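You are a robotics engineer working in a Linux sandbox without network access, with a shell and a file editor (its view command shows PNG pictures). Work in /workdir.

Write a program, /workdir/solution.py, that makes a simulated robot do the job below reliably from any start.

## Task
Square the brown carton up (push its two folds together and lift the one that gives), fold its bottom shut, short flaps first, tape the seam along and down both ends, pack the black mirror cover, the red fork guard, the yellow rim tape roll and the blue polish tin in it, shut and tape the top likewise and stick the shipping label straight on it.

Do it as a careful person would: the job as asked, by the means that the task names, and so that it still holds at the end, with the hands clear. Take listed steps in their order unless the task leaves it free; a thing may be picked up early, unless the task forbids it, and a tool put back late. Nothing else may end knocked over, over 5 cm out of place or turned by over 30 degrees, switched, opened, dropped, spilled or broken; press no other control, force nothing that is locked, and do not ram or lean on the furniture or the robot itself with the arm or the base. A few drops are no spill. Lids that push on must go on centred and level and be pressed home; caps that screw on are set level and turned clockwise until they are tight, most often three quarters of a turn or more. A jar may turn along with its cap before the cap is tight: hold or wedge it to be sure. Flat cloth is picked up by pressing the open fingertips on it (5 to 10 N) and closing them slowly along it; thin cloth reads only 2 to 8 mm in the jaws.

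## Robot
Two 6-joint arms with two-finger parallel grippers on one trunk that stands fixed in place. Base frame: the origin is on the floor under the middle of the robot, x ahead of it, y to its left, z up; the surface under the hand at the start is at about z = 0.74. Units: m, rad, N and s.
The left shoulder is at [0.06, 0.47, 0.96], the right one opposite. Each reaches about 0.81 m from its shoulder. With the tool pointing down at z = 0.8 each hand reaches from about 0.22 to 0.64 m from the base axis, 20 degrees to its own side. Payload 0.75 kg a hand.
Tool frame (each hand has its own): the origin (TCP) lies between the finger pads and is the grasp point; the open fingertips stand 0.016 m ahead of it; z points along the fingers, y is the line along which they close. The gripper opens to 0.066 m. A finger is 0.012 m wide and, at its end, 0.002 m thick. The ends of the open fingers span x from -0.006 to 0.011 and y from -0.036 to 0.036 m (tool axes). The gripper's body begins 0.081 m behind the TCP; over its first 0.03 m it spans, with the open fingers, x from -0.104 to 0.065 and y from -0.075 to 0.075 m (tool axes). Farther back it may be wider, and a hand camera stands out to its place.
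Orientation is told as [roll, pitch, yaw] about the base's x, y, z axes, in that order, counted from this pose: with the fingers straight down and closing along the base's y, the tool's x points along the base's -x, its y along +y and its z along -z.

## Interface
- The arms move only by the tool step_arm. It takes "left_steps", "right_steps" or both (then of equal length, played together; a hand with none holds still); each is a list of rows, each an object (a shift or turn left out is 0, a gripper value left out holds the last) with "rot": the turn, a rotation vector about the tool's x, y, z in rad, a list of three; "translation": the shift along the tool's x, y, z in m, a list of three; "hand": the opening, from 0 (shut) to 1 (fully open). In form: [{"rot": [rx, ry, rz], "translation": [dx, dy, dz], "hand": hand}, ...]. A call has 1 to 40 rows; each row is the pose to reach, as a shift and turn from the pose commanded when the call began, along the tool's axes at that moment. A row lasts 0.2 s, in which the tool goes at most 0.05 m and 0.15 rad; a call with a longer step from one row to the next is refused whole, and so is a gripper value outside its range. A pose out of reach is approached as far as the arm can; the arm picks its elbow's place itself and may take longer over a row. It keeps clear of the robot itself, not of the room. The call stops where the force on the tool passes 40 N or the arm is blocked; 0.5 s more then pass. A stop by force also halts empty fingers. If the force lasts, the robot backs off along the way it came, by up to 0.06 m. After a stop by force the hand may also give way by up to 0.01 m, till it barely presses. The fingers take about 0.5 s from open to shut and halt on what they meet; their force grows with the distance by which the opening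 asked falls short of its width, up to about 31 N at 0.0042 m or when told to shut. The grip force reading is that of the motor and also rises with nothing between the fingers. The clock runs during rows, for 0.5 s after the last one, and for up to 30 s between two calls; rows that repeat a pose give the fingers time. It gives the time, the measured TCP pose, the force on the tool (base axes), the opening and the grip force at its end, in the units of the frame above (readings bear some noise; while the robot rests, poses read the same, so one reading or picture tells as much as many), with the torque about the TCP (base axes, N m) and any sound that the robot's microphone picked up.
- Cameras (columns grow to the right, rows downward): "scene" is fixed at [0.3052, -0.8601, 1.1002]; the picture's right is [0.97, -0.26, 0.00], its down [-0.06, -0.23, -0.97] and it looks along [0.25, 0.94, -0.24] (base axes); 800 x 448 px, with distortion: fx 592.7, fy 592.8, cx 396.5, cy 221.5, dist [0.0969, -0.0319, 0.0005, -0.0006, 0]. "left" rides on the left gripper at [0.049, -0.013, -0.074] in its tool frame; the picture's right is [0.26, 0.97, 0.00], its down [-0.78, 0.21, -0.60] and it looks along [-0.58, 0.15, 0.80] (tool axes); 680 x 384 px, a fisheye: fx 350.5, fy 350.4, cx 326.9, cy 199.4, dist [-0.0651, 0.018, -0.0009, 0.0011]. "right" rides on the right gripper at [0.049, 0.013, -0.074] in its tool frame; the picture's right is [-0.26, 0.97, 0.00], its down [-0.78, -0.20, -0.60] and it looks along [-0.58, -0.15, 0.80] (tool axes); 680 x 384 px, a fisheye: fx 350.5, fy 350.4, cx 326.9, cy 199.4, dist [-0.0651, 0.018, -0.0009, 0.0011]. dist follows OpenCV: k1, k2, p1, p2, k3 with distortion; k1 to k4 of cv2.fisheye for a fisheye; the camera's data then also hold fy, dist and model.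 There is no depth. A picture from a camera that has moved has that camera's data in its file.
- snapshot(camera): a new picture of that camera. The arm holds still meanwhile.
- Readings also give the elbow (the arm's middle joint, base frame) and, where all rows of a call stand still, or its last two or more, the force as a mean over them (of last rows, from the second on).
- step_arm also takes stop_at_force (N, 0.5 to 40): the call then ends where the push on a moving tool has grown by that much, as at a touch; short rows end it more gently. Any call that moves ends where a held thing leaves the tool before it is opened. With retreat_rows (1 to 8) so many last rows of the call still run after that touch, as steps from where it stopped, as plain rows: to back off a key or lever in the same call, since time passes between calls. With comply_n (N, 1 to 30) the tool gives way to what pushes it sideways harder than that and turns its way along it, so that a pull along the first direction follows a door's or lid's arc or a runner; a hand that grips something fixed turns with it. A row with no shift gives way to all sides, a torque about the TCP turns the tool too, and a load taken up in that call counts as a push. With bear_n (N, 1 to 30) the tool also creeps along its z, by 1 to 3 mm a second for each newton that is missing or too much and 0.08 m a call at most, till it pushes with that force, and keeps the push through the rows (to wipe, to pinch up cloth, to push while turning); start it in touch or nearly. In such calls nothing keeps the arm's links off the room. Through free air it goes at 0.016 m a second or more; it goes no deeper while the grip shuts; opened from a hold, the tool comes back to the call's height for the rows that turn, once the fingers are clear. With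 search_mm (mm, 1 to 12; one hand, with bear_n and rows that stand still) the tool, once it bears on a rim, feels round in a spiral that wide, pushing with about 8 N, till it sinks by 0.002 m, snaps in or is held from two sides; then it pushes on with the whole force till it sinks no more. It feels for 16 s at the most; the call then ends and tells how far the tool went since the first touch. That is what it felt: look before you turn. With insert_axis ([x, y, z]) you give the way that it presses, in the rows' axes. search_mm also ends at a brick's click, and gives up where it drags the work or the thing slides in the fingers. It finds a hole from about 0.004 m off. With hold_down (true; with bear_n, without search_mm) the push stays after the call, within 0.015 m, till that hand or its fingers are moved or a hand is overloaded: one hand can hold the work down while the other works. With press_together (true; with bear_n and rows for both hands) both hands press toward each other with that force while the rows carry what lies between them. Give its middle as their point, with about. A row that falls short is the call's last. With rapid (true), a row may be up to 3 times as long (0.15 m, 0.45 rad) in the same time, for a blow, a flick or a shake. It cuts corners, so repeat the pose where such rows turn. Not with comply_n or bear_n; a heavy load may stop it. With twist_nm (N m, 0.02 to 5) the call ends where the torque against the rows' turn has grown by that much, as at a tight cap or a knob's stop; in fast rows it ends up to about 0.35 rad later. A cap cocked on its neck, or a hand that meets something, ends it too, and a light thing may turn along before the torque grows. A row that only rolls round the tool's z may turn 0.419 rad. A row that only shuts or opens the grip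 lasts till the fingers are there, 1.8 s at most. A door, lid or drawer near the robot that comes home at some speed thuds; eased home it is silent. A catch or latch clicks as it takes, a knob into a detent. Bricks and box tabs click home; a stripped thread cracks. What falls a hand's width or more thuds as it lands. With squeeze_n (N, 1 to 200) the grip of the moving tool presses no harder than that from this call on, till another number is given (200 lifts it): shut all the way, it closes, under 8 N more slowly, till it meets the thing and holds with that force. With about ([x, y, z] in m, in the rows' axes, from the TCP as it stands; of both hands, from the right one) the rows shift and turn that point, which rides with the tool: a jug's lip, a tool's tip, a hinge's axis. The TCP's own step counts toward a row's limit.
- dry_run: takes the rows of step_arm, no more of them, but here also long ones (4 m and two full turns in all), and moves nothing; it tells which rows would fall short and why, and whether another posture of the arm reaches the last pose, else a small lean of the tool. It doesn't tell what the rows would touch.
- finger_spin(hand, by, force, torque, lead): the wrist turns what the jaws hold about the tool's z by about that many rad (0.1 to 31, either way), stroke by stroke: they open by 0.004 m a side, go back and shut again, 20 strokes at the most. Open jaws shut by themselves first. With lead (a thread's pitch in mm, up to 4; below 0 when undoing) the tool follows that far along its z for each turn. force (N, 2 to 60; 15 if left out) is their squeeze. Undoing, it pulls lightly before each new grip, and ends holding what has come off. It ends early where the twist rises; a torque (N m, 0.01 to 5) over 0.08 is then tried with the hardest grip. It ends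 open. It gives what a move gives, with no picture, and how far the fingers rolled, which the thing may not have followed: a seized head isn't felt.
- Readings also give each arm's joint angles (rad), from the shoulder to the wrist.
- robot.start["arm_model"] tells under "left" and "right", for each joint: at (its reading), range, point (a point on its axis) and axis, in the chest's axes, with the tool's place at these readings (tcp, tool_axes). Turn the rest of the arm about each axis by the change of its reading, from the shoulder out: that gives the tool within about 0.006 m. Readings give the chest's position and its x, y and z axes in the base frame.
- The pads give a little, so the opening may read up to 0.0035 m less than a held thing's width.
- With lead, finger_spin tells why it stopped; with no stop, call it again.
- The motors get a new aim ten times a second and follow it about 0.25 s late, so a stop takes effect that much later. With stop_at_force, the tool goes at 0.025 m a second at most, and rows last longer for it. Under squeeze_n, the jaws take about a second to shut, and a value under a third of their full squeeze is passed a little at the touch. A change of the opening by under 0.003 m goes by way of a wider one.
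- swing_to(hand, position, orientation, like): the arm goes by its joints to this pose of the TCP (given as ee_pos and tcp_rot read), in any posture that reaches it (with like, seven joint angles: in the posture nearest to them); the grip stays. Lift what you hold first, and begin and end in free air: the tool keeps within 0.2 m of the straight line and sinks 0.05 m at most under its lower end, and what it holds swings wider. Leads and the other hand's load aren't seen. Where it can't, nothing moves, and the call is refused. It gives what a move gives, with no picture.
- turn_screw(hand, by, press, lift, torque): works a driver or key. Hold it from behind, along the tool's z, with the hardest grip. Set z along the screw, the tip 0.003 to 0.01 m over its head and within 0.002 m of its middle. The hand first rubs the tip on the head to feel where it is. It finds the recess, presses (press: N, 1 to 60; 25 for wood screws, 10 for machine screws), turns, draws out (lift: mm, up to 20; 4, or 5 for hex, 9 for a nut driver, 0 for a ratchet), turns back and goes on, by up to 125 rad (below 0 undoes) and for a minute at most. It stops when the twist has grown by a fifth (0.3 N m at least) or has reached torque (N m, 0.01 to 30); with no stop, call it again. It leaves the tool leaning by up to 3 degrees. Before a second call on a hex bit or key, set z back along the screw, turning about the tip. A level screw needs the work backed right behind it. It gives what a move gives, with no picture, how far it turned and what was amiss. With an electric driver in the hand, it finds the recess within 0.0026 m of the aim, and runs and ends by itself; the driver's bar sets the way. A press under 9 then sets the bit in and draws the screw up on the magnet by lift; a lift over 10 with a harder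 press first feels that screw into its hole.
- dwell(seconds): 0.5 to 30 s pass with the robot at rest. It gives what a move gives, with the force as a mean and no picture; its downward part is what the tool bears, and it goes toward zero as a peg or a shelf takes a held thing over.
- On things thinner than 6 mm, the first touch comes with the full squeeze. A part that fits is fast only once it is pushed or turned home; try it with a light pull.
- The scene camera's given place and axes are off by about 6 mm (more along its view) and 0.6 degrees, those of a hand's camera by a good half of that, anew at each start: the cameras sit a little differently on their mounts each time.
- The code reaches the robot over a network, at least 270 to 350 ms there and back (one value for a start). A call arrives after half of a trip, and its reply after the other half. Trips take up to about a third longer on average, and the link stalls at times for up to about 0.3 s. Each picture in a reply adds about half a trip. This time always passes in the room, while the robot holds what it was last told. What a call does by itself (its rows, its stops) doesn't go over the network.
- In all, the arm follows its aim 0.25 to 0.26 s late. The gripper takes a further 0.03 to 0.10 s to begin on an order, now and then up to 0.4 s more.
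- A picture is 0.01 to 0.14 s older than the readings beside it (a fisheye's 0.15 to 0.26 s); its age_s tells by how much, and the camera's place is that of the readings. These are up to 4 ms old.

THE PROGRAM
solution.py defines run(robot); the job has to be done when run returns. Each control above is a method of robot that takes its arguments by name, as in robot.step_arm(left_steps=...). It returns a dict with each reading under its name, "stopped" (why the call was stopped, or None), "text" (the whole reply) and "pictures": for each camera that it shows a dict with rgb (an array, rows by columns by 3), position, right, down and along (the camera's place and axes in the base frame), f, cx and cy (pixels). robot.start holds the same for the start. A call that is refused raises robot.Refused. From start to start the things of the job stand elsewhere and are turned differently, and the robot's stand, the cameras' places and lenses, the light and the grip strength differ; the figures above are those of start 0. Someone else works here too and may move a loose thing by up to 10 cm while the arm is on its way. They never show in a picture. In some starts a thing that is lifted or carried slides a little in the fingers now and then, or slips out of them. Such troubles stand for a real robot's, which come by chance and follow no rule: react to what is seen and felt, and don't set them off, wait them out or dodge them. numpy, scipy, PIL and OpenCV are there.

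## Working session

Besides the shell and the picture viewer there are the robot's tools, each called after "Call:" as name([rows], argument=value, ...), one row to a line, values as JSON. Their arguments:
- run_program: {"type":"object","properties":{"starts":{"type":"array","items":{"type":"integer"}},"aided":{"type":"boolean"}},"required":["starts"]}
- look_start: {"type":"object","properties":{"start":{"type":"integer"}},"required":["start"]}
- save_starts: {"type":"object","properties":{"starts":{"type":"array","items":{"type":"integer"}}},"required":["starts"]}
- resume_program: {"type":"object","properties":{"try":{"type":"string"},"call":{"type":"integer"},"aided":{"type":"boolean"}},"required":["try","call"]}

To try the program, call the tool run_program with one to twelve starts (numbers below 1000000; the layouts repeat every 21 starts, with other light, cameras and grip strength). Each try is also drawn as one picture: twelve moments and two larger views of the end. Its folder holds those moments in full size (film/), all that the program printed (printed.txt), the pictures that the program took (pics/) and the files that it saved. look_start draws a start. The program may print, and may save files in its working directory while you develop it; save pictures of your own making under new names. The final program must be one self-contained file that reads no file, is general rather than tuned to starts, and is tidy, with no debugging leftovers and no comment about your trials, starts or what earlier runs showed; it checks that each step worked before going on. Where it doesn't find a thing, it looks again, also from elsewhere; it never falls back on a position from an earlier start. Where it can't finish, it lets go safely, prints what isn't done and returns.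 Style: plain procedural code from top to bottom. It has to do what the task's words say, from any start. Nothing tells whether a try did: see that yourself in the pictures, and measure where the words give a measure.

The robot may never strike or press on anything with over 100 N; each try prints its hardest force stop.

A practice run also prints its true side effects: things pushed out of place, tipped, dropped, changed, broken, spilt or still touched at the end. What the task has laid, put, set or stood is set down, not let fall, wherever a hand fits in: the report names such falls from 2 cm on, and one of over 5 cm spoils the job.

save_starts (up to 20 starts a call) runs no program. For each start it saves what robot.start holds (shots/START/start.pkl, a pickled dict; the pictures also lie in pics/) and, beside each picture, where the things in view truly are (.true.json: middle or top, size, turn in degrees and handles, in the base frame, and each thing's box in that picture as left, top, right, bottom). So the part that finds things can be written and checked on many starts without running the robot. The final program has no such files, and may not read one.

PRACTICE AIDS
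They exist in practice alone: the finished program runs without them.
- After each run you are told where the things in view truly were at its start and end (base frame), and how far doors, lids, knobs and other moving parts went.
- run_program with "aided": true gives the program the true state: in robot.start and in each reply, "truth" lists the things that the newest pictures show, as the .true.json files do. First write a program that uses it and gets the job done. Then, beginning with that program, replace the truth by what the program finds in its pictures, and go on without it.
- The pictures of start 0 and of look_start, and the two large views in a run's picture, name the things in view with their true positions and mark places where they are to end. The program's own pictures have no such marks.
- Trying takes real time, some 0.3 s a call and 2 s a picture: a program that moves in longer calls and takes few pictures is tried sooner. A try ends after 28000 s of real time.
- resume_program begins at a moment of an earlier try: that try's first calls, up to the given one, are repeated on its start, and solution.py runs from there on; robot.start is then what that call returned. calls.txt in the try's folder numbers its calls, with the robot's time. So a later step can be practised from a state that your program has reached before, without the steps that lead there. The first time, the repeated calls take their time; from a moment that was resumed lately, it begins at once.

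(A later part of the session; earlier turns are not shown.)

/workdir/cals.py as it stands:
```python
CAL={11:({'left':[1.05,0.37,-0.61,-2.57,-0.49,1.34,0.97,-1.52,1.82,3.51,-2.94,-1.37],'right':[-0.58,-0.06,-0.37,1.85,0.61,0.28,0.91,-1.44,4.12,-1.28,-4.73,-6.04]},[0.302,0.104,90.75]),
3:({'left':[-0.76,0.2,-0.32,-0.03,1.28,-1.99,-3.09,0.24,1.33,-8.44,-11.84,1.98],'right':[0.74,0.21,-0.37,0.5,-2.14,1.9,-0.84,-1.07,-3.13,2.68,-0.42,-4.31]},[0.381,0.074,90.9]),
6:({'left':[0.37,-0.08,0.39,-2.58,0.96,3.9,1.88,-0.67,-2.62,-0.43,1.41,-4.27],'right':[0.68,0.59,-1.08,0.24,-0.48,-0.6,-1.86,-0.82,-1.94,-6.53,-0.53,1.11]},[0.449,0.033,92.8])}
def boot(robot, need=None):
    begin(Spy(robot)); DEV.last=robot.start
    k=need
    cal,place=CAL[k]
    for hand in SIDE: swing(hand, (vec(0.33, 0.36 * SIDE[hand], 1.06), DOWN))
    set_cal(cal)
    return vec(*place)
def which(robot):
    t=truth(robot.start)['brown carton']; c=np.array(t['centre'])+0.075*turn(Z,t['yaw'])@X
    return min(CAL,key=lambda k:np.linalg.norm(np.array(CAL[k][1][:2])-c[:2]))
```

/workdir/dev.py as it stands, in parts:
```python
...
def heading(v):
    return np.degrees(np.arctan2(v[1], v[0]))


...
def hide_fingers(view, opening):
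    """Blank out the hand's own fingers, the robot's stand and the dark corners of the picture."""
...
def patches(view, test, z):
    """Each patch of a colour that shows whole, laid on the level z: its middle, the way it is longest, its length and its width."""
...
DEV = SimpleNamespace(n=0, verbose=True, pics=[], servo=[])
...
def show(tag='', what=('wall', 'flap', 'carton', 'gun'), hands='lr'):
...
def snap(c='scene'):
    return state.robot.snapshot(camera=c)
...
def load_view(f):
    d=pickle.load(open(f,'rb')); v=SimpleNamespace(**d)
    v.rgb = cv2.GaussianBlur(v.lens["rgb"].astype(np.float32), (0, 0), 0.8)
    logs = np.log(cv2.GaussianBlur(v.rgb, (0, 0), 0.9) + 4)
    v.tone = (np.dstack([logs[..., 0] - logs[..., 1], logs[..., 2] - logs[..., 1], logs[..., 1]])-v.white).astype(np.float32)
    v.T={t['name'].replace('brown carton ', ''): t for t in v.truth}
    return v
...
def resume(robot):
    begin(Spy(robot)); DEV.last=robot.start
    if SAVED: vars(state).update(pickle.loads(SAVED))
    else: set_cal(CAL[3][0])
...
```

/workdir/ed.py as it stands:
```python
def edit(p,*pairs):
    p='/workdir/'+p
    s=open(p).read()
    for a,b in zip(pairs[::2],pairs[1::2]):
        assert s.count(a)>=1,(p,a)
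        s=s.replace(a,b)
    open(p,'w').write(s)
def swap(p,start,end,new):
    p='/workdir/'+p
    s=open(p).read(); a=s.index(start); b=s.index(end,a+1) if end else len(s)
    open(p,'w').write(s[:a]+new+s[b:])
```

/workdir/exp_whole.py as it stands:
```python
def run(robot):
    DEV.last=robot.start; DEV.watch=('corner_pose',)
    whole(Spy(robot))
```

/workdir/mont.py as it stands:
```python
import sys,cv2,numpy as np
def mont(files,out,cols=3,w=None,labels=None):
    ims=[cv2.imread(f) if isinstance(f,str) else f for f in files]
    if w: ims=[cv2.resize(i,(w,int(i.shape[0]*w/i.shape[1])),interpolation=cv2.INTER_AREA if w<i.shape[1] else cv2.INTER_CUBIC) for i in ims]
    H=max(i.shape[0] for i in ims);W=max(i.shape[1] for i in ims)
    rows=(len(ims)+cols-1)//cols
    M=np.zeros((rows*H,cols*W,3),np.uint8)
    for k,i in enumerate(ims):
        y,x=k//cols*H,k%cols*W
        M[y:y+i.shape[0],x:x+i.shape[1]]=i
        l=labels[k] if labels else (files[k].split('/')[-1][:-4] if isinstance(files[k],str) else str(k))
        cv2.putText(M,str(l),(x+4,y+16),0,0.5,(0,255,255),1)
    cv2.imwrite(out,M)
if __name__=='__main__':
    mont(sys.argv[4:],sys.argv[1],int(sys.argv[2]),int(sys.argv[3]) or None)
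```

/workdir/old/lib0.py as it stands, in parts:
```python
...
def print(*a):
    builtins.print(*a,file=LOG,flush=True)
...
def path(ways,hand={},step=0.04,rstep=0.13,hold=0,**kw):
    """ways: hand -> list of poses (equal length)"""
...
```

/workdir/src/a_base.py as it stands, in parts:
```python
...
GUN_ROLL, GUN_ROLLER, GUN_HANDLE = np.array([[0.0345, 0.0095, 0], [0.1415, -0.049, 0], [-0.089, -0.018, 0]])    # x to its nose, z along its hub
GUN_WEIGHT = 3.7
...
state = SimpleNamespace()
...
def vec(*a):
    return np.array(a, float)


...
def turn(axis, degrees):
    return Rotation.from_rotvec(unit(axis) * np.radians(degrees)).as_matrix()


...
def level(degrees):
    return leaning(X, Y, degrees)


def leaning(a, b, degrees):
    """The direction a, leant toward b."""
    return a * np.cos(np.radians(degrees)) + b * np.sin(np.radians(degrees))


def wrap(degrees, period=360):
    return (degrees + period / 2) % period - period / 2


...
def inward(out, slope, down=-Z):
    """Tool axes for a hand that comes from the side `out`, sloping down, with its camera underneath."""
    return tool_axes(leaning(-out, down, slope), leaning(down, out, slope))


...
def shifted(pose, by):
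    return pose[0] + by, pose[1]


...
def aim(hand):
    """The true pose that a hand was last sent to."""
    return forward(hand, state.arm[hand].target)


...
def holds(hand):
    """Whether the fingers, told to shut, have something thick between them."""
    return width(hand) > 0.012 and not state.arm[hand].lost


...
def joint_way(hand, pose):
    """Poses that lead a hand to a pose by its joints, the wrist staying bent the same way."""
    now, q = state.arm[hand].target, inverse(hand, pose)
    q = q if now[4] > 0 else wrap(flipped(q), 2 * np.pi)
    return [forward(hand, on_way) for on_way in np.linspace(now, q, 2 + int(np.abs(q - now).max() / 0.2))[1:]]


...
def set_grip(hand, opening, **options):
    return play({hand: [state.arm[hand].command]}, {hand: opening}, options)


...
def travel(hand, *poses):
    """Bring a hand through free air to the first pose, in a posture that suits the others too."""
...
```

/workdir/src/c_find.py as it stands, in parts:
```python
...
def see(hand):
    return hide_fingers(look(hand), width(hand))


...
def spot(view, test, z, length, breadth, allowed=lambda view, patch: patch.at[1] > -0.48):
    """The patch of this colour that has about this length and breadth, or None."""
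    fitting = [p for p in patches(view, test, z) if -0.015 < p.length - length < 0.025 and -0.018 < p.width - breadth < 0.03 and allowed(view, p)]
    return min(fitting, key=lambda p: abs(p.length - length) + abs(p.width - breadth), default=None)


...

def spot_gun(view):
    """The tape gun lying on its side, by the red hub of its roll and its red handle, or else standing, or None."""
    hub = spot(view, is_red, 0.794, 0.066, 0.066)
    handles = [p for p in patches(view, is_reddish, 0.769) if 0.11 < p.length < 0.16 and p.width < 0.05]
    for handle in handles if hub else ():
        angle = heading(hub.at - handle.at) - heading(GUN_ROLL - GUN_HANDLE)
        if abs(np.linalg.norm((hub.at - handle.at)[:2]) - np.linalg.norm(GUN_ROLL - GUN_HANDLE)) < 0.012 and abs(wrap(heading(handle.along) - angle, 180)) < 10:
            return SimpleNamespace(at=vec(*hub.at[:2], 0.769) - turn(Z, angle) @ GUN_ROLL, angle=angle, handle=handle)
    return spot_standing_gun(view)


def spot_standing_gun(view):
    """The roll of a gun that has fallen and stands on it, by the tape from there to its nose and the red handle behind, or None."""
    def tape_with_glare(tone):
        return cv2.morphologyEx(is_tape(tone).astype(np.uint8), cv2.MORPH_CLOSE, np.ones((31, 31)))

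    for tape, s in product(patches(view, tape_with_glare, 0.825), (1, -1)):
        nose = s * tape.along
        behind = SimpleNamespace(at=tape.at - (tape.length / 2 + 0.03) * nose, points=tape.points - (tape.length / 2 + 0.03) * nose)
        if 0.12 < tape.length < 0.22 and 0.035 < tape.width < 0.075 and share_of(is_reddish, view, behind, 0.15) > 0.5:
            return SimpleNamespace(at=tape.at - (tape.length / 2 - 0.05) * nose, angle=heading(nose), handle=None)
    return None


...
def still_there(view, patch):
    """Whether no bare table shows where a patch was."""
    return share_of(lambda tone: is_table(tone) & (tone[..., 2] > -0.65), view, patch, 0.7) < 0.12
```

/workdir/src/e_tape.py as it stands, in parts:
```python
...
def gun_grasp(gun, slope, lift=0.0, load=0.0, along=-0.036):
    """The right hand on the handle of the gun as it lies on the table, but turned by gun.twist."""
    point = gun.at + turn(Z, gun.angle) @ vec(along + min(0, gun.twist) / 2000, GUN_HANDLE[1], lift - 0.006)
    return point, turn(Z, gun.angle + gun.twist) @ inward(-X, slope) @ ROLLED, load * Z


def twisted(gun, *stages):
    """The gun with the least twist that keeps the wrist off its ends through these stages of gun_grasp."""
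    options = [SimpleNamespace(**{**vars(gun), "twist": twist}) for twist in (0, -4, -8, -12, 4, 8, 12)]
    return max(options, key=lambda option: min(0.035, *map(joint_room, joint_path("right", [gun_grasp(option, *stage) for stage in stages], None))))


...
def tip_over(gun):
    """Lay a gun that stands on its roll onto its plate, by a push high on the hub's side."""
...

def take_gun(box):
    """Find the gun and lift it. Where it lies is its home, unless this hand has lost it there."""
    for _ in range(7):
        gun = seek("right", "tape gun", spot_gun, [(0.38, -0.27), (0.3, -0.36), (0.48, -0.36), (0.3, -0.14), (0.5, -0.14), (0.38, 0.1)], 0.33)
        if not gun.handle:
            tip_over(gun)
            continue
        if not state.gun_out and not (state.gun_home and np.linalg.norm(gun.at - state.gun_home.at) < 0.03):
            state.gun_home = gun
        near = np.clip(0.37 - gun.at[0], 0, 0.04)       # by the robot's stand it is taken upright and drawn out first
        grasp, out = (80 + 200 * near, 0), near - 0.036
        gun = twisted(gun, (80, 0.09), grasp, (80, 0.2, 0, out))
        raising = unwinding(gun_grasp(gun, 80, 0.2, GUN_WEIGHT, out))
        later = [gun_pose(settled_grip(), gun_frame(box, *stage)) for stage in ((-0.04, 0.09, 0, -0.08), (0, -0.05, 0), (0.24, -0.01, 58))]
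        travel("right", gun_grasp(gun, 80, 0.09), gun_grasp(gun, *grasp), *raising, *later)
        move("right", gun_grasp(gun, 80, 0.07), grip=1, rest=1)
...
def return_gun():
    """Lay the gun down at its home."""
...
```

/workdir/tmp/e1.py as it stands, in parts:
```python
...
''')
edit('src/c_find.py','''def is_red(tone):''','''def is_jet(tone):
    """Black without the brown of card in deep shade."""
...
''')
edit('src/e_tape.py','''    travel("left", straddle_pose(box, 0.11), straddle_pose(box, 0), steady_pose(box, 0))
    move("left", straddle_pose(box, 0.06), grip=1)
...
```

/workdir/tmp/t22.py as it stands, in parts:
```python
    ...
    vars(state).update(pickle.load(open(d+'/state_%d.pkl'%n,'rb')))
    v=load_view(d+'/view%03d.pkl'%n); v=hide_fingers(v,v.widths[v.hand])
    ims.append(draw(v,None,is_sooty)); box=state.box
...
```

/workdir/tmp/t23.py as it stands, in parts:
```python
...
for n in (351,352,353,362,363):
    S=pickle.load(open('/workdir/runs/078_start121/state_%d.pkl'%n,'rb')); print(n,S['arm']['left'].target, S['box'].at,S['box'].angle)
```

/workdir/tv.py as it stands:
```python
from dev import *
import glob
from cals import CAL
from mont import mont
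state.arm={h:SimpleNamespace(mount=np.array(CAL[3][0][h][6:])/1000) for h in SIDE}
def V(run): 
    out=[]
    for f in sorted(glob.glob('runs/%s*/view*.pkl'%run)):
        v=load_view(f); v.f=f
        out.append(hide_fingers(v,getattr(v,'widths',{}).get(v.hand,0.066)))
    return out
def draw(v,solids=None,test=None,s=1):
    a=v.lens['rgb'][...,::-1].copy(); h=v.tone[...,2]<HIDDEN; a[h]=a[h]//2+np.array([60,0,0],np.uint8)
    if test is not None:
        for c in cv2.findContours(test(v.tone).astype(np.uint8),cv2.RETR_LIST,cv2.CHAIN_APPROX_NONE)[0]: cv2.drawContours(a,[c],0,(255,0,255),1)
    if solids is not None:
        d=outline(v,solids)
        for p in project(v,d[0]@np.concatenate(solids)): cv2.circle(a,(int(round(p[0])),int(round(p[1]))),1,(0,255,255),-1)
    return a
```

View /workdir/tmp/m.png

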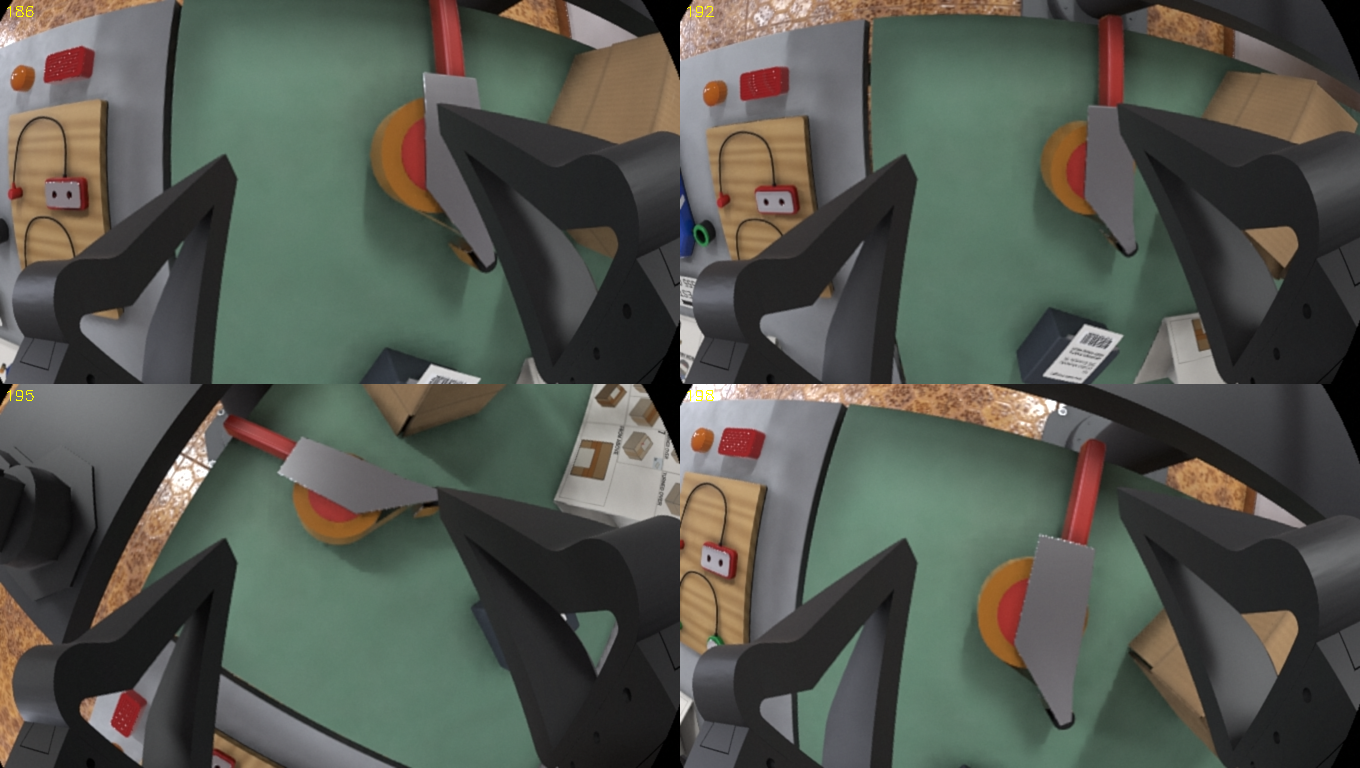

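```bash
cd /workdir; cat > tmp/t24.py <<'E'
import sys; sys.path.insert(0,'/workdir')
from tv import *
import dev
d='/workdir/runs/078_start113'
for n in (186,189,192,195,198,201,204,207,210):
    vars(state).update(pickle.load(open(d+'/state_%d.pkl'%n,'rb')))
    v=load_view(d+'/view%03d.pkl'%n); v=hide_fingers(v,v.widths[v.hand])
    g=next((t for k,t in v.T.items() if 'gun' in k),None)
    f=lambda test,z:[(p.at[:2].round(3).tolist(),round(heading(p.along)),round(p.length*1000),round(p.width*1000)) for p in patches(v,test,z) if np.linalg.norm(p.at[:2]-(0.36,-0.23))<0.2]
    print(n,g and (g['centre'],g['yaw'],g['tilt'],g['handles']),'\n   reddish',f(is_reddish,0.765),'\n   red',f(is_red,0.785),'\n   tape',f(is_tape,0.785))
E
python3 tmp/t24.py; grep -l "tip_over" runs/*/log.txt; grep -h "seek = gun" runs/0[67]*/log.txt | grep -o "gun \[[^]]*\] y[-0-9.]* t[0-9]*" | awk '{print $NF}' | sort | uniq -c
```

```text
186 ([0.359, -0.234, 0.767], 2.0, 176, [[0.265, -0.22, 0.761]]) 
   reddish [([0.395, -0.261], 2, 65, 23)] 
   red [([0.395, -0.269], 2, 60, 20), ([0.293, -0.223], 177, 41, 10), ([0.274, -0.242], 1, 77, 7)] 
   tape [([0.401, -0.275], 12, 107, 52), ([0.228, -0.138], 106, 33, 19)]
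189 ([0.359, -0.234, 0.767], 2.0, 176, [[0.265, -0.22, 0.761]]) 
   reddish [([0.395, -0.262], 2, 64, 22)] 
   red [([0.394, -0.27], 3, 59, 19), ([0.286, -0.225], 2, 54, 12)] 
   tape [([0.401, -0.276], 12, 106, 51)]
192 None 
   reddish [([0.402, -0.259], 2, 65, 21)] 
   red [([0.396, -0.268], 3, 58, 19)] 
   tape [([0.401, -0.277], 10, 112, 53), ([0.202, -0.122], 144, 26, 18)]
195 None 
   reddish [([0.391, -0.264], 3, 63, 22), ([0.256, -0.224], 0, 108, 31)] 
   red [([0.394, -0.27], 3, 55, 18), ([0.252, -0.239], 179, 33, 5)] 
   tape [([0.401, -0.276], 12, 106, 49)]
198 ([0.359, -0.234, 0.767], 2.0, 176, [[0.265, -0.22, 0.761]]) 
   reddish [([0.4, -0.266], 1, 66, 22), ([0.26, -0.223], 1, 116, 29)] 
   red [([0.396, -0.271], 1, 61, 20), ([0.264, -0.224], 3, 103, 16)] 
   tape [([0.402, -0.276], 11, 110, 47)]
201 ([0.359, -0.234, 0.767], 2.0, 176, [[0.265, -0.22, 0.761]]) 
   reddish [([0.408, -0.258], 2, 66, 22)] 
   red [([0.399, -0.268], 2, 60, 20)] 
   tape [([0.399, -0.277], 10, 125, 52)]
204 ([0.359, -0.234, 0.767], 2.0, 176, [[0.265, -0.22, 0.761]]) 
   reddish [] 
   red [([0.394, -0.269], 3, 59, 20), ([0.3, -0.224], 0, 22, 7)] 
   tape []
207 None 
   reddish [([0.265, -0.224], 179, 116, 24)] 
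   red [([0.263, -0.221], 180, 107, 17)] 
   tape []
210 None 
   reddish [([0.256, -0.224], 1, 97, 26)] 
   red [] 
   tape [([0.198, -0.322], 86, 25, 13)]
runs/070_start1/log.txt
    111 t0
      2 t36
      1 t40
      1 t41
      2 t90
```

```bash
cd /workdir; cat > tmp/e2.py <<'E'
import sys; sys.path.insert(0,'/workdir')
from ed import *
swap('src/c_find.py','def spot_gun(view)','def spot_standing_gun','''def spot_gun(view):
    """The tape gun lying on its plate, by the red hub of its roll and its red handle, or else as it may have fallen, or None."""
    hub = spot(view, is_red, 0.794, 0.066, 0.066)
    handles = [p for p in patches(view, is_reddish, 0.769) if 0.11 < p.length < 0.16 and p.width < 0.05]
    for handle in handles if hub else ():
        angle = heading(hub.at - handle.at) - heading(GUN_ROLL - GUN_HANDLE)
        if abs(np.linalg.norm((hub.at - handle.at)[:2]) - np.linalg.norm(GUN_ROLL - GUN_HANDLE)) < 0.012 and abs(wrap(heading(handle.along) - angle, 180)) < 10:
            return SimpleNamespace(at=vec(*hub.at[:2], 0.769) - turn(Z, angle) @ GUN_ROLL, angle=angle, handle=handle, upturned=False)
    return spot_upturned_gun(view) or spot_standing_gun(view)


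def spot_upturned_gun(view):
    """A gun that has fallen on its hub, by its handle and the part of its hub that shows beside its plate, or None."""
    red = patches(view, is_reddish, 0.765)
    for handle, hub, s in product(red, red, (1, -1)):
        angle = heading(s * handle.along)
        apart = turn(Z, -angle) @ (hub.at - handle.at) - vec(0.138, -0.043, 0)
        if 0.095 < handle.length < 0.14 and handle.width < 0.05 and 0.05 < hub.length < 0.08 and hub.width < 0.035 and np.linalg.norm(apart) < 0.022:
            return SimpleNamespace(at=handle.at - turn(Z, angle) @ (GUN_HANDLE - 0.008 * X) + 0.002 * Z, angle=angle, handle=handle, upturned=True)
    return None


''')
edit('src/e_tape.py','''def take_gun(box):''','''def turn_gun_over(gun):
    """Lift an upturned gun by its handle's end till it hangs, turn it round and lay it on its plate at its home."""
    home, gun = state.gun_home or gun, twisted(gun, (88, 0.1), (88, 0), (88, 0.3))
    ahead_of = level(home.angle)
    nose = home.at + turn(Z, home.angle) @ vec(0.13, GUN_HANDLE[1], -0.006)
    laying = [(nose + 0.24 * leaning(-ahead_of, Z, angle) + lift * Z, inward(-ahead_of, slope))
              for angle, lift, slope in ((70, 0.1, 60), (70, 0, 60), (50, 0, 70), (25, 0, 80), (0, 0, 88))]
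    above, grasp, *lifting = [gun_grasp(gun, 88, *stage) for stage in ((0.1, 0, -0.11), (0, 0, -0.11), (0.15, 2, -0.07), (0.32, GUN_WEIGHT, 0))]
    travel("right", above, grasp, *lifting)
    move("right", above, grip=1, rest=1)
    if still_there(see("right"), gun.handle) and move("right", grasp, pace=0.012):
        set_grip("right", 0, squeeze_n=12)
        if holds("right") and move("right", *lifting, pace=0.015, rest=2) and move("right", *joint_way("right", laying[0]), pace=0.02):
            move("right", *laying[1:], pace=0.01, rest=1)
    set_grip("right", 1, squeeze_n=200)
    move("right", shifted(aim("right"), 0.1 * Z))


def take_gun(box):''','''        if not gun.handle:
            tip_over(gun)
            continue
''','''        if not gun.handle or gun.upturned:
            (turn_gun_over if gun.handle else tip_over)(gun)
            continue
''')
E
python3 tmp/e2.py; cat > exp.py <<'E'
_m2=move
def move(hand,*a,**k):
    r=_m2(hand,*a,**k)
    if DEV.snap: snap(); show('mv',('gun',),'r')
    return r
_tg=turn_gun_over
def turn_gun_over(gun):
    DEV.snap=1; _tg(gun); DEV.snap=0
def run(robot):
    resume(robot); state.views=[]; box=state.box; DEV.snap=0
    take_gun(box); return_gun(); snap(); show('end',('gun',))
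E
./mk 078_start113 183
```

```text
(no output)
```

Call:
resume_program(try="078_start113", call=183, aided=true)

```text
start 113: the program ran to its end; ended at 562 s after 76 calls; force stops 0; side effects: none; picture: runs/079_start113/film.png
truly, at the start (base frame, m): brown carton middle [0.49, 0.053, 0.742], turned -123.0 degrees; black mirror cover middle [0.343, 0.343, 0.755], turned -13.0 degrees; brown carton inside top [0.453, 0.078, 0.818], turned -123.0 degrees; red fork guard middle [0.377, 0.476, 0.753], turned -70.0 degrees; yellow rim tape roll middle [0.591, 0.287, 0.75], turned -38.0 degrees; blue polish tin middle [0.481, 0.355, 0.754], turned 43.0 degrees; shipping label middle [0.673, -0.221, 0.815], turned -116.0 degrees; brown carton back bottom flap middle [0.334, -0.024, 0.751], turned to 0.0 degrees (shut 90.0, open 0.0); brown carton right bottom flap middle [0.321, -0.051, 0.744], turned to -0.0 degrees (shut 90.0, open 0.0); brown carton back wall middle [0.408, -0.072, 0.751], turned to 178.0 degrees (shut 90.0, open 0.0); brown carton right wall middle [0.392, -0.098, 0.744], turned to 2.0 degrees (shut 90.0, open 0.0); brown carton back top flap middle [0.483, -0.121, 0.751], turned to 0.0 degrees (shut 90.0, open 0.0); brown carton right top flap middle [0.463, -0.144, 0.744], turned to -0.0 degrees (shut 90.0, open 0.0); brown carton front bottom flap middle [0.416, 0.102, 0.742], turned to 0.0 degrees (shut 90.0, open 0.0); brown carton left bottom flap middle [0.435, 0.125, 0.748], turned to 0.0 degrees (shut 90.0, open 0.0); brown carton left wall middle [0.507, 0.079, 0.748], turned to 2.0 degrees (shut 90.0, open 0.0)
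truly, at the end (base frame, m): brown carton middle [0.41, 0.073, 0.866], turned 149.0 degrees; black mirror cover middle [0.343, 0.343, 0.755], turned -13.0 degrees; brown carton inside top [0.371, 0.007, 0.911], turned 149.0 degrees; red fork guard middle [0.377, 0.476, 0.753], turned -70.0 degrees; yellow rim tape roll middle [0.591, 0.287, 0.75], turned -38.0 degrees; blue polish tin middle [0.481, 0.355, 0.754], turned 43.0 degrees; shipping label middle [0.673, -0.221, 0.815], turned -116.0 degrees; brown carton right bottom flap middle [0.309, 0.043, 0.914], turned to 88.4 degrees (shut 90.0, open 0.0); red tape gun middle [0.437, -0.338, 0.769], turned -6.0 degrees; brown carton right wall middle [0.277, 0.063, 0.866], turned to 88.3 degrees (shut 90.0, open 0.0); brown carton front bottom flap middle [0.395, 0.046, 0.94], turned to 53.1 degrees (shut 90.0, open 0.0); brown carton back bottom flap middle [0.343, -0.031, 0.94], turned to 53.2 degrees (shut 90.0, open 0.0); brown carton right top flap middle [0.277, 0.063, 0.782], turned to 0.0 degrees (shut 90.0, open 0.0); brown carton back wall middle [0.327, -0.057, 0.866], turned to 91.7 degrees (shut 90.0, open 0.0); brown carton left bottom flap middle [0.428, -0.027, 0.913], turned to 90.7 degrees (shut 90.0, open 0.0); brown carton front top flap middle [0.41, 0.072, 0.778], turned to 1.1 degrees (shut 90.0, open 0.0)
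truly, parts that move: brown carton back bottom flap turns from 90 (shut) to 0 (open) degrees: 0 at the start, -68.7 to 90.3 on the way, 53.2 at the end; brown carton right bottom flap turns from 90 (shut) to 0 (open) degrees: -0 at the start, -0 to 141.1 on the way, 88.4 at the end; brown carton back wall turns from 90 (shut) to 0 (open) degrees: 178 at the start, 45.1 to 178 on the way, 91.7 at the end; brown carton right wall turns from 90 (shut) to 0 (open) degrees: 2 at the start, 2 to 134.9 on the way, 88.3 at the end; brown carton back top flap turns from 90 (shut) to 0 (open) degrees: 0 at the start, -0.6 to 1 on the way, 0.2 at the end; brown carton right top flap turns from 90 (shut) to 0 (open) degrees: -0 at the start, -0 to -0 on the way, 0 at the end; brown carton front bottom flap turns from 90 (shut) to 0 (open) degrees: 0 at the start, -69.2 to 90.3 on the way, 53.1 at the end; brown carton left bottom flap turns from 90 (shut) to 0 (open) degrees: 0 at the start, 0 to 149.8 on the way, 90.7 at the end
```

```bash
cd /workdir; cut -c1-200 runs/079_start113/log.txt | sed 's/| cover.*gun/| gun/'
```

```text
> #183 t428 take_gun
  < #192 seek = gun([ 0.358 -0.204] a1.1) | gun [ 0.359 -0.234  0.767] y2.0 t176, label [ 0.
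#195 mv R e[ 0 -1  1] F[2 0 1] w66 | gun [0.359, -0.234, 0.767] y2 t176
#197 mv R e[ 0 -2 -1] F[ 0 -1  2] w66 | gun [0.359, -0.234, 0.767] y2 t176
  < #198 still_there = True 
#200 mv R e[-1 -2 -1] F[2 0 2] w66 | gun [0.359, -0.234, 0.767] y2 t176
      #202 roller d24 n-173 z-100 el-6.6 tilt4.5 box[0.37  0.007]/149
#203 mv R e[1 0 0] F[-5 -4 -8] w22 | gun [0.366, -0.234, 0.959] y176 t85
    ~ #204 True R e[ 0  0 -8] F[ 7  3 -2]
      #204 roller d-248 n-258 z-97 el12.7 tilt15.8 box[0.37  0.007]/149
#205 mv R e[ 0  0 -8] F[ 7  3 -2] w22 | gun [0.508, -0.344, 0.957] y-7 t75
#208 mv R e[ 2 -2  2] F[-2 -2 13] w22 | gun [0.442, -0.344, 0.773] y-9 t6
#211 mv R e[ 1 -2  0] F[-1  0 -3] w66 | gun [0.44, -0.344, 0.769] y-9 t0
  < #235 seek = gun([ 0.44 -0.35] a-9.6) | gun [ 0.44  -0.344  0.769] y-9.0 t0, label [ 0.67
  < #238 still_there = True 
   !! #241 ['stopped in row 13 (right hand): the held thing left the tool; the commanded pose is now the measured one']
    ~ #241 False R e[0 0 0] F[1 1 2]
  < #245 seek = gun([ 0.42  -0.359] a-18.2) | gun [ 0.421 -0.353  0.769] y-17.0 t0, label [ 
  < #248 still_there = True 
      #251 roller d-244 n-302 z-114 el41.7 tilt51.0 box[0.37  0.007]/149
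      #253 roller d-245 n-299 z-64 el41.9 tilt51.5 box[0.37  0.007]/149
< #253 take_gun = None 
      #254 roller d-266 n-250 z-121 el42.1 tilt62.0 box[0.37  0.007]/149
< #258 return_gun = None 
#259 end L e[-1  0 -6] F[-1  0  0] w66 R e[-1  0 -1] F[-1  2 -2] w66 | gun [0.437, -0.338, 0.769] y-6 t0
```

View /workdir/runs/079_start113/film.png

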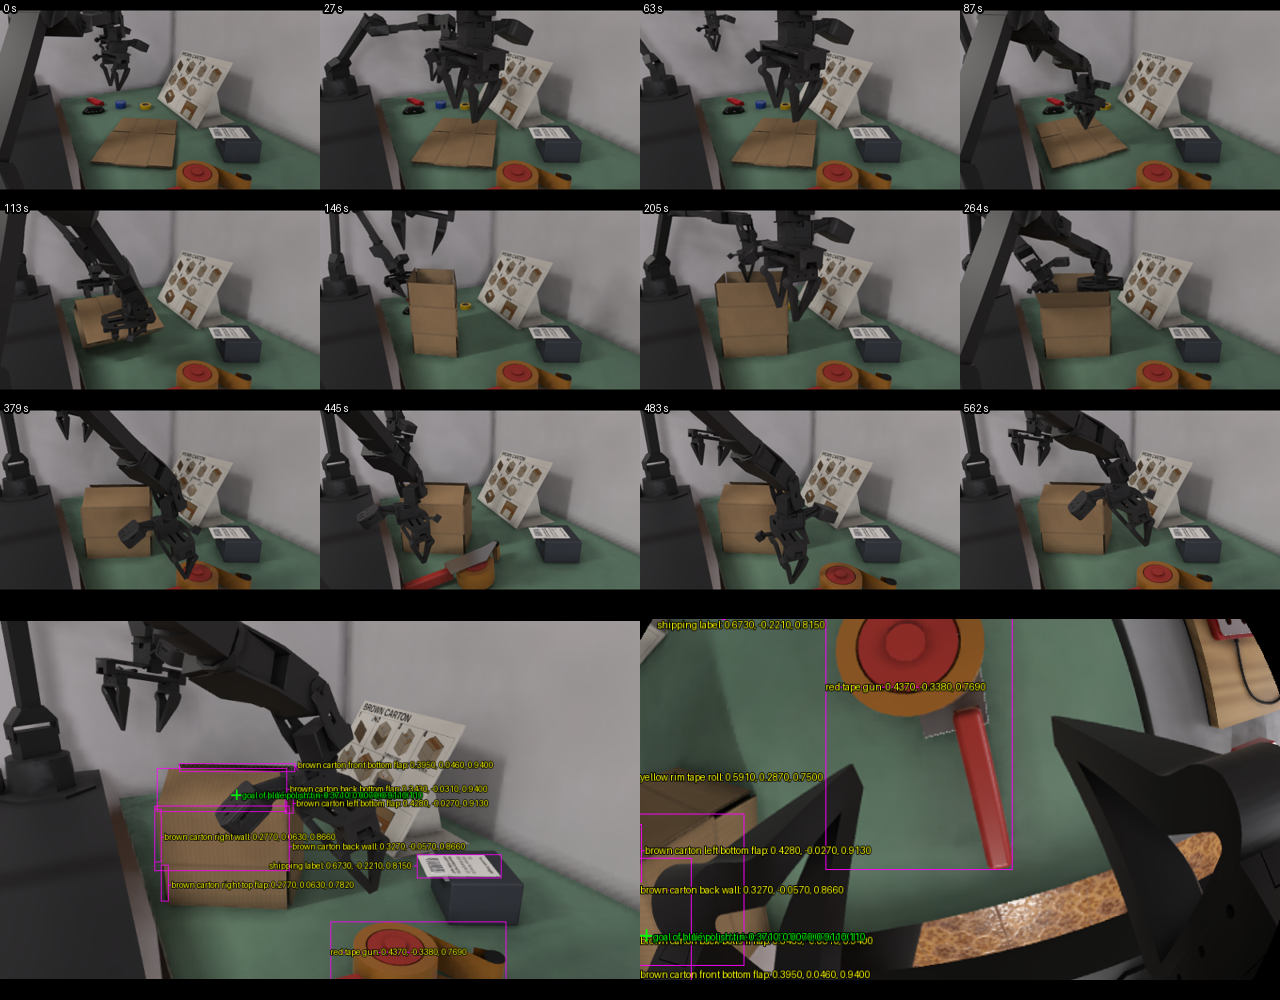

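```bash
cd /workdir; cp exp_whole.py exp.py; ./mk
```

```text
(no output)
```

Call:
run_program(starts=[118,121,122,200,201,202,203,204,205,206,207,208], aided=true)

```text
start 118: the program ran to its end; ended at 995 s after 402 calls; force stops 0; side effects: none; picture: runs/080_start118/film.png
truly, at the start (base frame, m): brown carton middle [0.361, 0.133, 0.742], turned -85.0 degrees; black mirror cover middle [0.515, 0.543, 0.755], turned 175.0 degrees; brown carton inside top [0.316, 0.129, 0.818], turned -85.0 degrees; red fork guard middle [0.318, 0.329, 0.753], turned -37.0 degrees; yellow rim tape roll middle [0.523, 0.417, 0.75], turned 155.0 degrees; blue polish tin middle [0.314, 0.492, 0.754], turned -142.0 degrees; shipping label middle [0.593, -0.215, 0.815], turned -70.0 degrees; brown carton back bottom flap middle [0.284, -0.024, 0.751], turned to 0.0 degrees (shut 90.0, open 0.0); brown carton right bottom flap middle [0.291, -0.053, 0.744], turned to -0.0 degrees (shut 90.0, open 0.0); brown carton back wall middle [0.373, -0.016, 0.751], turned to 178.0 degrees (shut 90.0, open 0.0); brown carton right wall middle [0.375, -0.047, 0.744], turned to 2.0 degrees (shut 90.0, open 0.0); brown carton front bottom flap middle [0.272, 0.126, 0.742], turned to 0.0 degrees (shut 90.0, open 0.0); brown carton left bottom flap middle [0.274, 0.156, 0.748], turned to 0.0 degrees (shut 90.0, open 0.0); brown carton back top flap middle [0.462, -0.009, 0.751], turned to 0.0 degrees (shut 90.0, open 0.0); brown carton left wall middle [0.358, 0.163, 0.748], turned to 2.0 degrees (shut 90.0, open 0.0); brown carton right top flap middle [0.46, -0.039, 0.744], turned to -0.0 degrees (shut 90.0, open 0.0)
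truly, at the end (base frame, m): brown carton middle [0.388, 0.038, 0.792], turned -23.0 degrees; shipping label middle [0.343, -0.065, 0.845], turned -114.0 degrees; red tape gun middle [0.347, -0.3, 0.769], turned 13.0 degrees; red tail lamp middle [0.391, -0.604, 0.76], turned -90.0 degrees; red tail lens middle [0.233, -0.615, 0.752], turned -90.0 degrees; red lamp lead middle [0.324, -0.658, 0.761]; lead board middle [0.417, -0.642, 0.749], turned -90.0 degrees; green lamp lead middle [0.454, -0.658, 0.761]; green indicator lamp middle [0.521, -0.604, 0.76], turned -90.0 degrees; brown carton back wall middle [0.331, -0.105, 0.792], turned to 91.6 degrees (shut 90.0, open 0.0); brown carton back top flap middle [0.346, -0.07, 0.843], turned to 90.2 degrees (shut 90.0, open 0.0); red plug middle [0.391, -0.709, 0.764], turned -90.0 degrees; orange indicator lens middle [0.233, -0.715, 0.754], turned -90.0 degrees; brown carton right top flap middle [0.423, -0.062, 0.839], turned to 90.0 degrees (shut 90.0, open 0.0)
truly, parts that move: brown carton back bottom flap turns from 90 (shut) to 0 (open) degrees: 0 at the start, -67.4 to 90.3 on the way, 90 at the end; brown carton right bottom flap turns from 90 (shut) to 0 (open) degrees: -0 at the start, -0 to 141.4 on the way, 89.7 at the end; brown carton back wall turns from 90 (shut) to 0 (open) degrees: 178 at the start, 45.2 to 178 on the way, 91.6 at the end; brown carton right wall turns from 90 (shut) to 0 (open) degrees: 2 at the start, 2 to 134.8 on the way, 88.3 at the end; brown carton front bottom flap turns from 90 (shut) to 0 (open) degrees: 0 at the start, -68 to 90.3 on the way, 90 at the end; brown carton left bottom flap turns from 90 (shut) to 0 (open) degrees: 0 at the start, 0 to 147.7 on the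 way, 89.7 at the end; brown carton back top flap turns from 90 (shut) to 0 (open) degrees: 0 at the start, -68.4 to 90.3 on the way, 90.2 at the end; brown carton left wall turns from 90 (shut) to 0 (open) degrees: 2 at the start, 2 to 134.8 on the way, 88.3 at the end

start 121: the program ran to its end; ended at 1067 s after 428 calls; force stops 0; side effects: none; picture: runs/080_start121/film.png
truly, at the start (base frame, m): brown carton middle [0.353, 0.094, 0.742], turned -95.0 degrees; black mirror cover middle [0.299, 0.36, 0.755], turned -97.0 degrees; brown carton inside top [0.308, 0.098, 0.818], turned -95.0 degrees; red fork guard middle [0.464, 0.446, 0.753], turned -76.0 degrees; yellow rim tape roll middle [0.558, 0.063, 0.75], turned -164.0 degrees; blue polish tin middle [0.559, 0.338, 0.754], turned -55.0 degrees; shipping label middle [0.598, -0.277, 0.815], turned -96.0 degrees; red tail lamp middle [0.441, -0.654, 0.76], turned -90.0 degrees; red lamp lead middle [0.374, -0.708, 0.761]; red tail lens middle [0.283, -0.665, 0.752], turned -90.0 degrees; lead board middle [0.467, -0.692, 0.749], turned -90.0 degrees; red plug middle [0.441, -0.759, 0.764], turned -90.0 degrees; green lamp lead middle [0.504, -0.708, 0.761]; orange indicator lens middle [0.283, -0.765, 0.754], turned -90.0 degrees; green indicator lamp middle [0.571, -0.654, 0.76], turned -90.0 degrees; green plug middle [0.571, -0.759, 0.764], turned -90.0 degrees
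truly, at the end (base frame, m): brown carton middle [0.392, 0.032, 0.792], turned -23.0 degrees; shipping label middle [0.348, -0.07, 0.845], turned -114.0 degrees; red tape gun middle [0.408, -0.296, 0.769], turned 13.0 degrees; red tail lens middle [0.283, -0.665, 0.752], turned -90.0 degrees; brown carton back wall middle [0.335, -0.11, 0.792], turned to 91.7 degrees (shut 90.0, open 0.0); brown carton back top flap middle [0.35, -0.075, 0.843], turned to 90.3 degrees (shut 90.0, open 0.0); red lamp lead middle [0.374, -0.708, 0.761]; brown carton right top flap middle [0.426, -0.067, 0.839], turned to 90.3 degrees (shut 90.0, open 0.0); lead board middle [0.467, -0.692, 0.749], turned -90.0 degrees; orange indicator lens middle [0.283, -0.765, 0.754], turned -90.0 degrees
truly, parts that move: brown carton left bottom flap turns from 90 (shut) to 0 (open) degrees: 0 at the start, 0 to 149.5 on the way, 89.7 at the end; brown carton left wall turns from 90 (shut) to 0 (open) degrees: 2 at the start, 2 to 134.2 on the way, 88.3 at the end; brown carton left top flap turns from 90 (shut) to 0 (open) degrees: 0 at the start, 0 to 140.1 on the way, 90 at the end; brown carton front bottom flap turns from 90 (shut) to 0 (open) degrees: 0 at the start, -69.6 to 90.3 on the way, 90 at the end; brown carton right top flap turns from 90 (shut) to 0 (open) degrees: -0 at the start, -0 to 149.2 on the way, 90.3 at the end; brown carton back wall turns from 90 (shut) to 0 (open) degrees: 178 at the start, 45.8 to 178 on the way, 91.7 at the end; brown carton front top flap turns from 90 (shut) to 0 (open) degrees: 0 at the start, -69.7 to 90.3 on the way, 90.3 at the end; brown carton back top flap turns from 90 (shut) to 0 (open) degrees: 0 at the start, -68.6 to 90.3 on the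 way, 90.3 at the end

start 122: the program ran to its end; ended at 1046 s after 434 calls; force stops 0; side effects: none; picture: runs/080_start122/film.png
truly, at the start (base frame, m): brown carton middle [0.382, 0.117, 0.742], turned -75.0 degrees; black mirror cover middle [0.26, 0.344, 0.755], turned 123.0 degrees; brown carton inside top [0.339, 0.105, 0.818], turned -75.0 degrees; red fork guard middle [0.588, 0.49, 0.753], turned 174.0 degrees; yellow rim tape roll middle [0.381, 0.337, 0.75], turned -26.0 degrees; blue polish tin middle [0.569, 0.293, 0.754], turned -117.0 degrees; shipping label middle [0.537, -0.187, 0.815], turned -92.0 degrees; brown carton back bottom flap middle [0.337, -0.051, 0.751], turned to 0.0 degrees (shut 90.0, open 0.0); brown carton back wall middle [0.422, -0.027, 0.751], turned to 178.0 degrees (shut 90.0, open 0.0); brown carton right bottom flap middle [0.349, -0.079, 0.744], turned to -0.0 degrees (shut 90.0, open 0.0); brown carton right wall middle [0.431, -0.057, 0.744], turned to 2.0 degrees (shut 90.0, open 0.0); brown carton front bottom flap middle [0.297, 0.093, 0.742], turned to 0.0 degrees (shut 90.0, open 0.0); brown carton left bottom flap middle [0.293, 0.123, 0.748], turned to 0.0 degrees (shut 90.0, open 0.0); brown carton left wall middle [0.374, 0.146, 0.748], turned to 2.0 degrees (shut 90.0, open 0.0); brown carton back top flap middle [0.508, -0.004, 0.751], turned to 0.0 degrees (shut 90.0, open 0.0); brown carton right top flap middle [0.512, -0.034, 0.744], turned to -0.0 degrees (shut 90.0, open 0.0)
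truly, at the end (base frame, m): brown carton middle [0.386, 0.037, 0.792], turned -22.0 degrees; shipping label middle [0.344, -0.064, 0.845], turned -111.0 degrees; red tape gun middle [0.396, -0.316, 0.769], turned 3.0 degrees; red tail lamp middle [0.391, -0.604, 0.76], turned -90.0 degrees; red tail lens middle [0.233, -0.615, 0.752], turned -90.0 degrees; red lamp lead middle [0.324, -0.658, 0.761]; lead board middle [0.417, -0.642, 0.749], turned -90.0 degrees; green lamp lead middle [0.454, -0.658, 0.761]; brown carton back wall middle [0.331, -0.107, 0.792], turned to 91.4 degrees (shut 90.0, open 0.0); green indicator lamp middle [0.521, -0.604, 0.76], turned -90.0 degrees; brown carton back top flap middle [0.346, -0.071, 0.843], turned to 90.3 degrees (shut 90.0, open 0.0); red plug middle [0.391, -0.709, 0.764], turned -90.0 degrees; orange indicator lens middle [0.233, -0.715, 0.754], turned -90.0 degrees; brown carton right top flap middle [0.422, -0.061, 0.839], turned to 90.0 degrees (shut 90.0, open 0.0); label feeder middle [0.565, -0.187, 0.777], turned -92.0 degrees
truly, parts that move: brown carton back bottom flap turns from 90 (shut) to 0 (open) degrees: 0 at the start, -67.8 to 90.3 on the way, 90 at the end; brown carton back wall turns from 90 (shut) to 0 (open) degrees: 178 at the start, 46.1 to 178 on the way, 91.4 at the end; brown carton right bottom flap turns from 90 (shut) to 0 (open) degrees: -0 at the start, -0 to 140.7 on the way, 89.7 at the end; brown carton right wall turns from 90 (shut) to 0 (open) degrees: 2 at the start, 2 to 133.9 on the way, 88.6 at the end; brown carton front bottom flap turns from 90 (shut) to 0 (open) degrees: 0 at the start, -69.4 to 90.3 on the way, 90 at the end; brown carton left bottom flap turns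 from 90 (shut) to 0 (open) degrees: 0 at the start, 0 to 148.4 on the way, 89.7 at the end; brown carton left wall turns from 90 (shut) to 0 (open) degrees: 2 at the start, 2 to 133.9 on the way, 88.6 at the end; brown carton back top flap turns from 90 (shut) to 0 (open) degrees: 0 at the start, -68.9 to 90.3 on the way, 90.3 at the end

start 200: the program ran to its end; ended at 1024 s after 421 calls; force stops 0; side effects: none; picture: runs/080_start200/film.png
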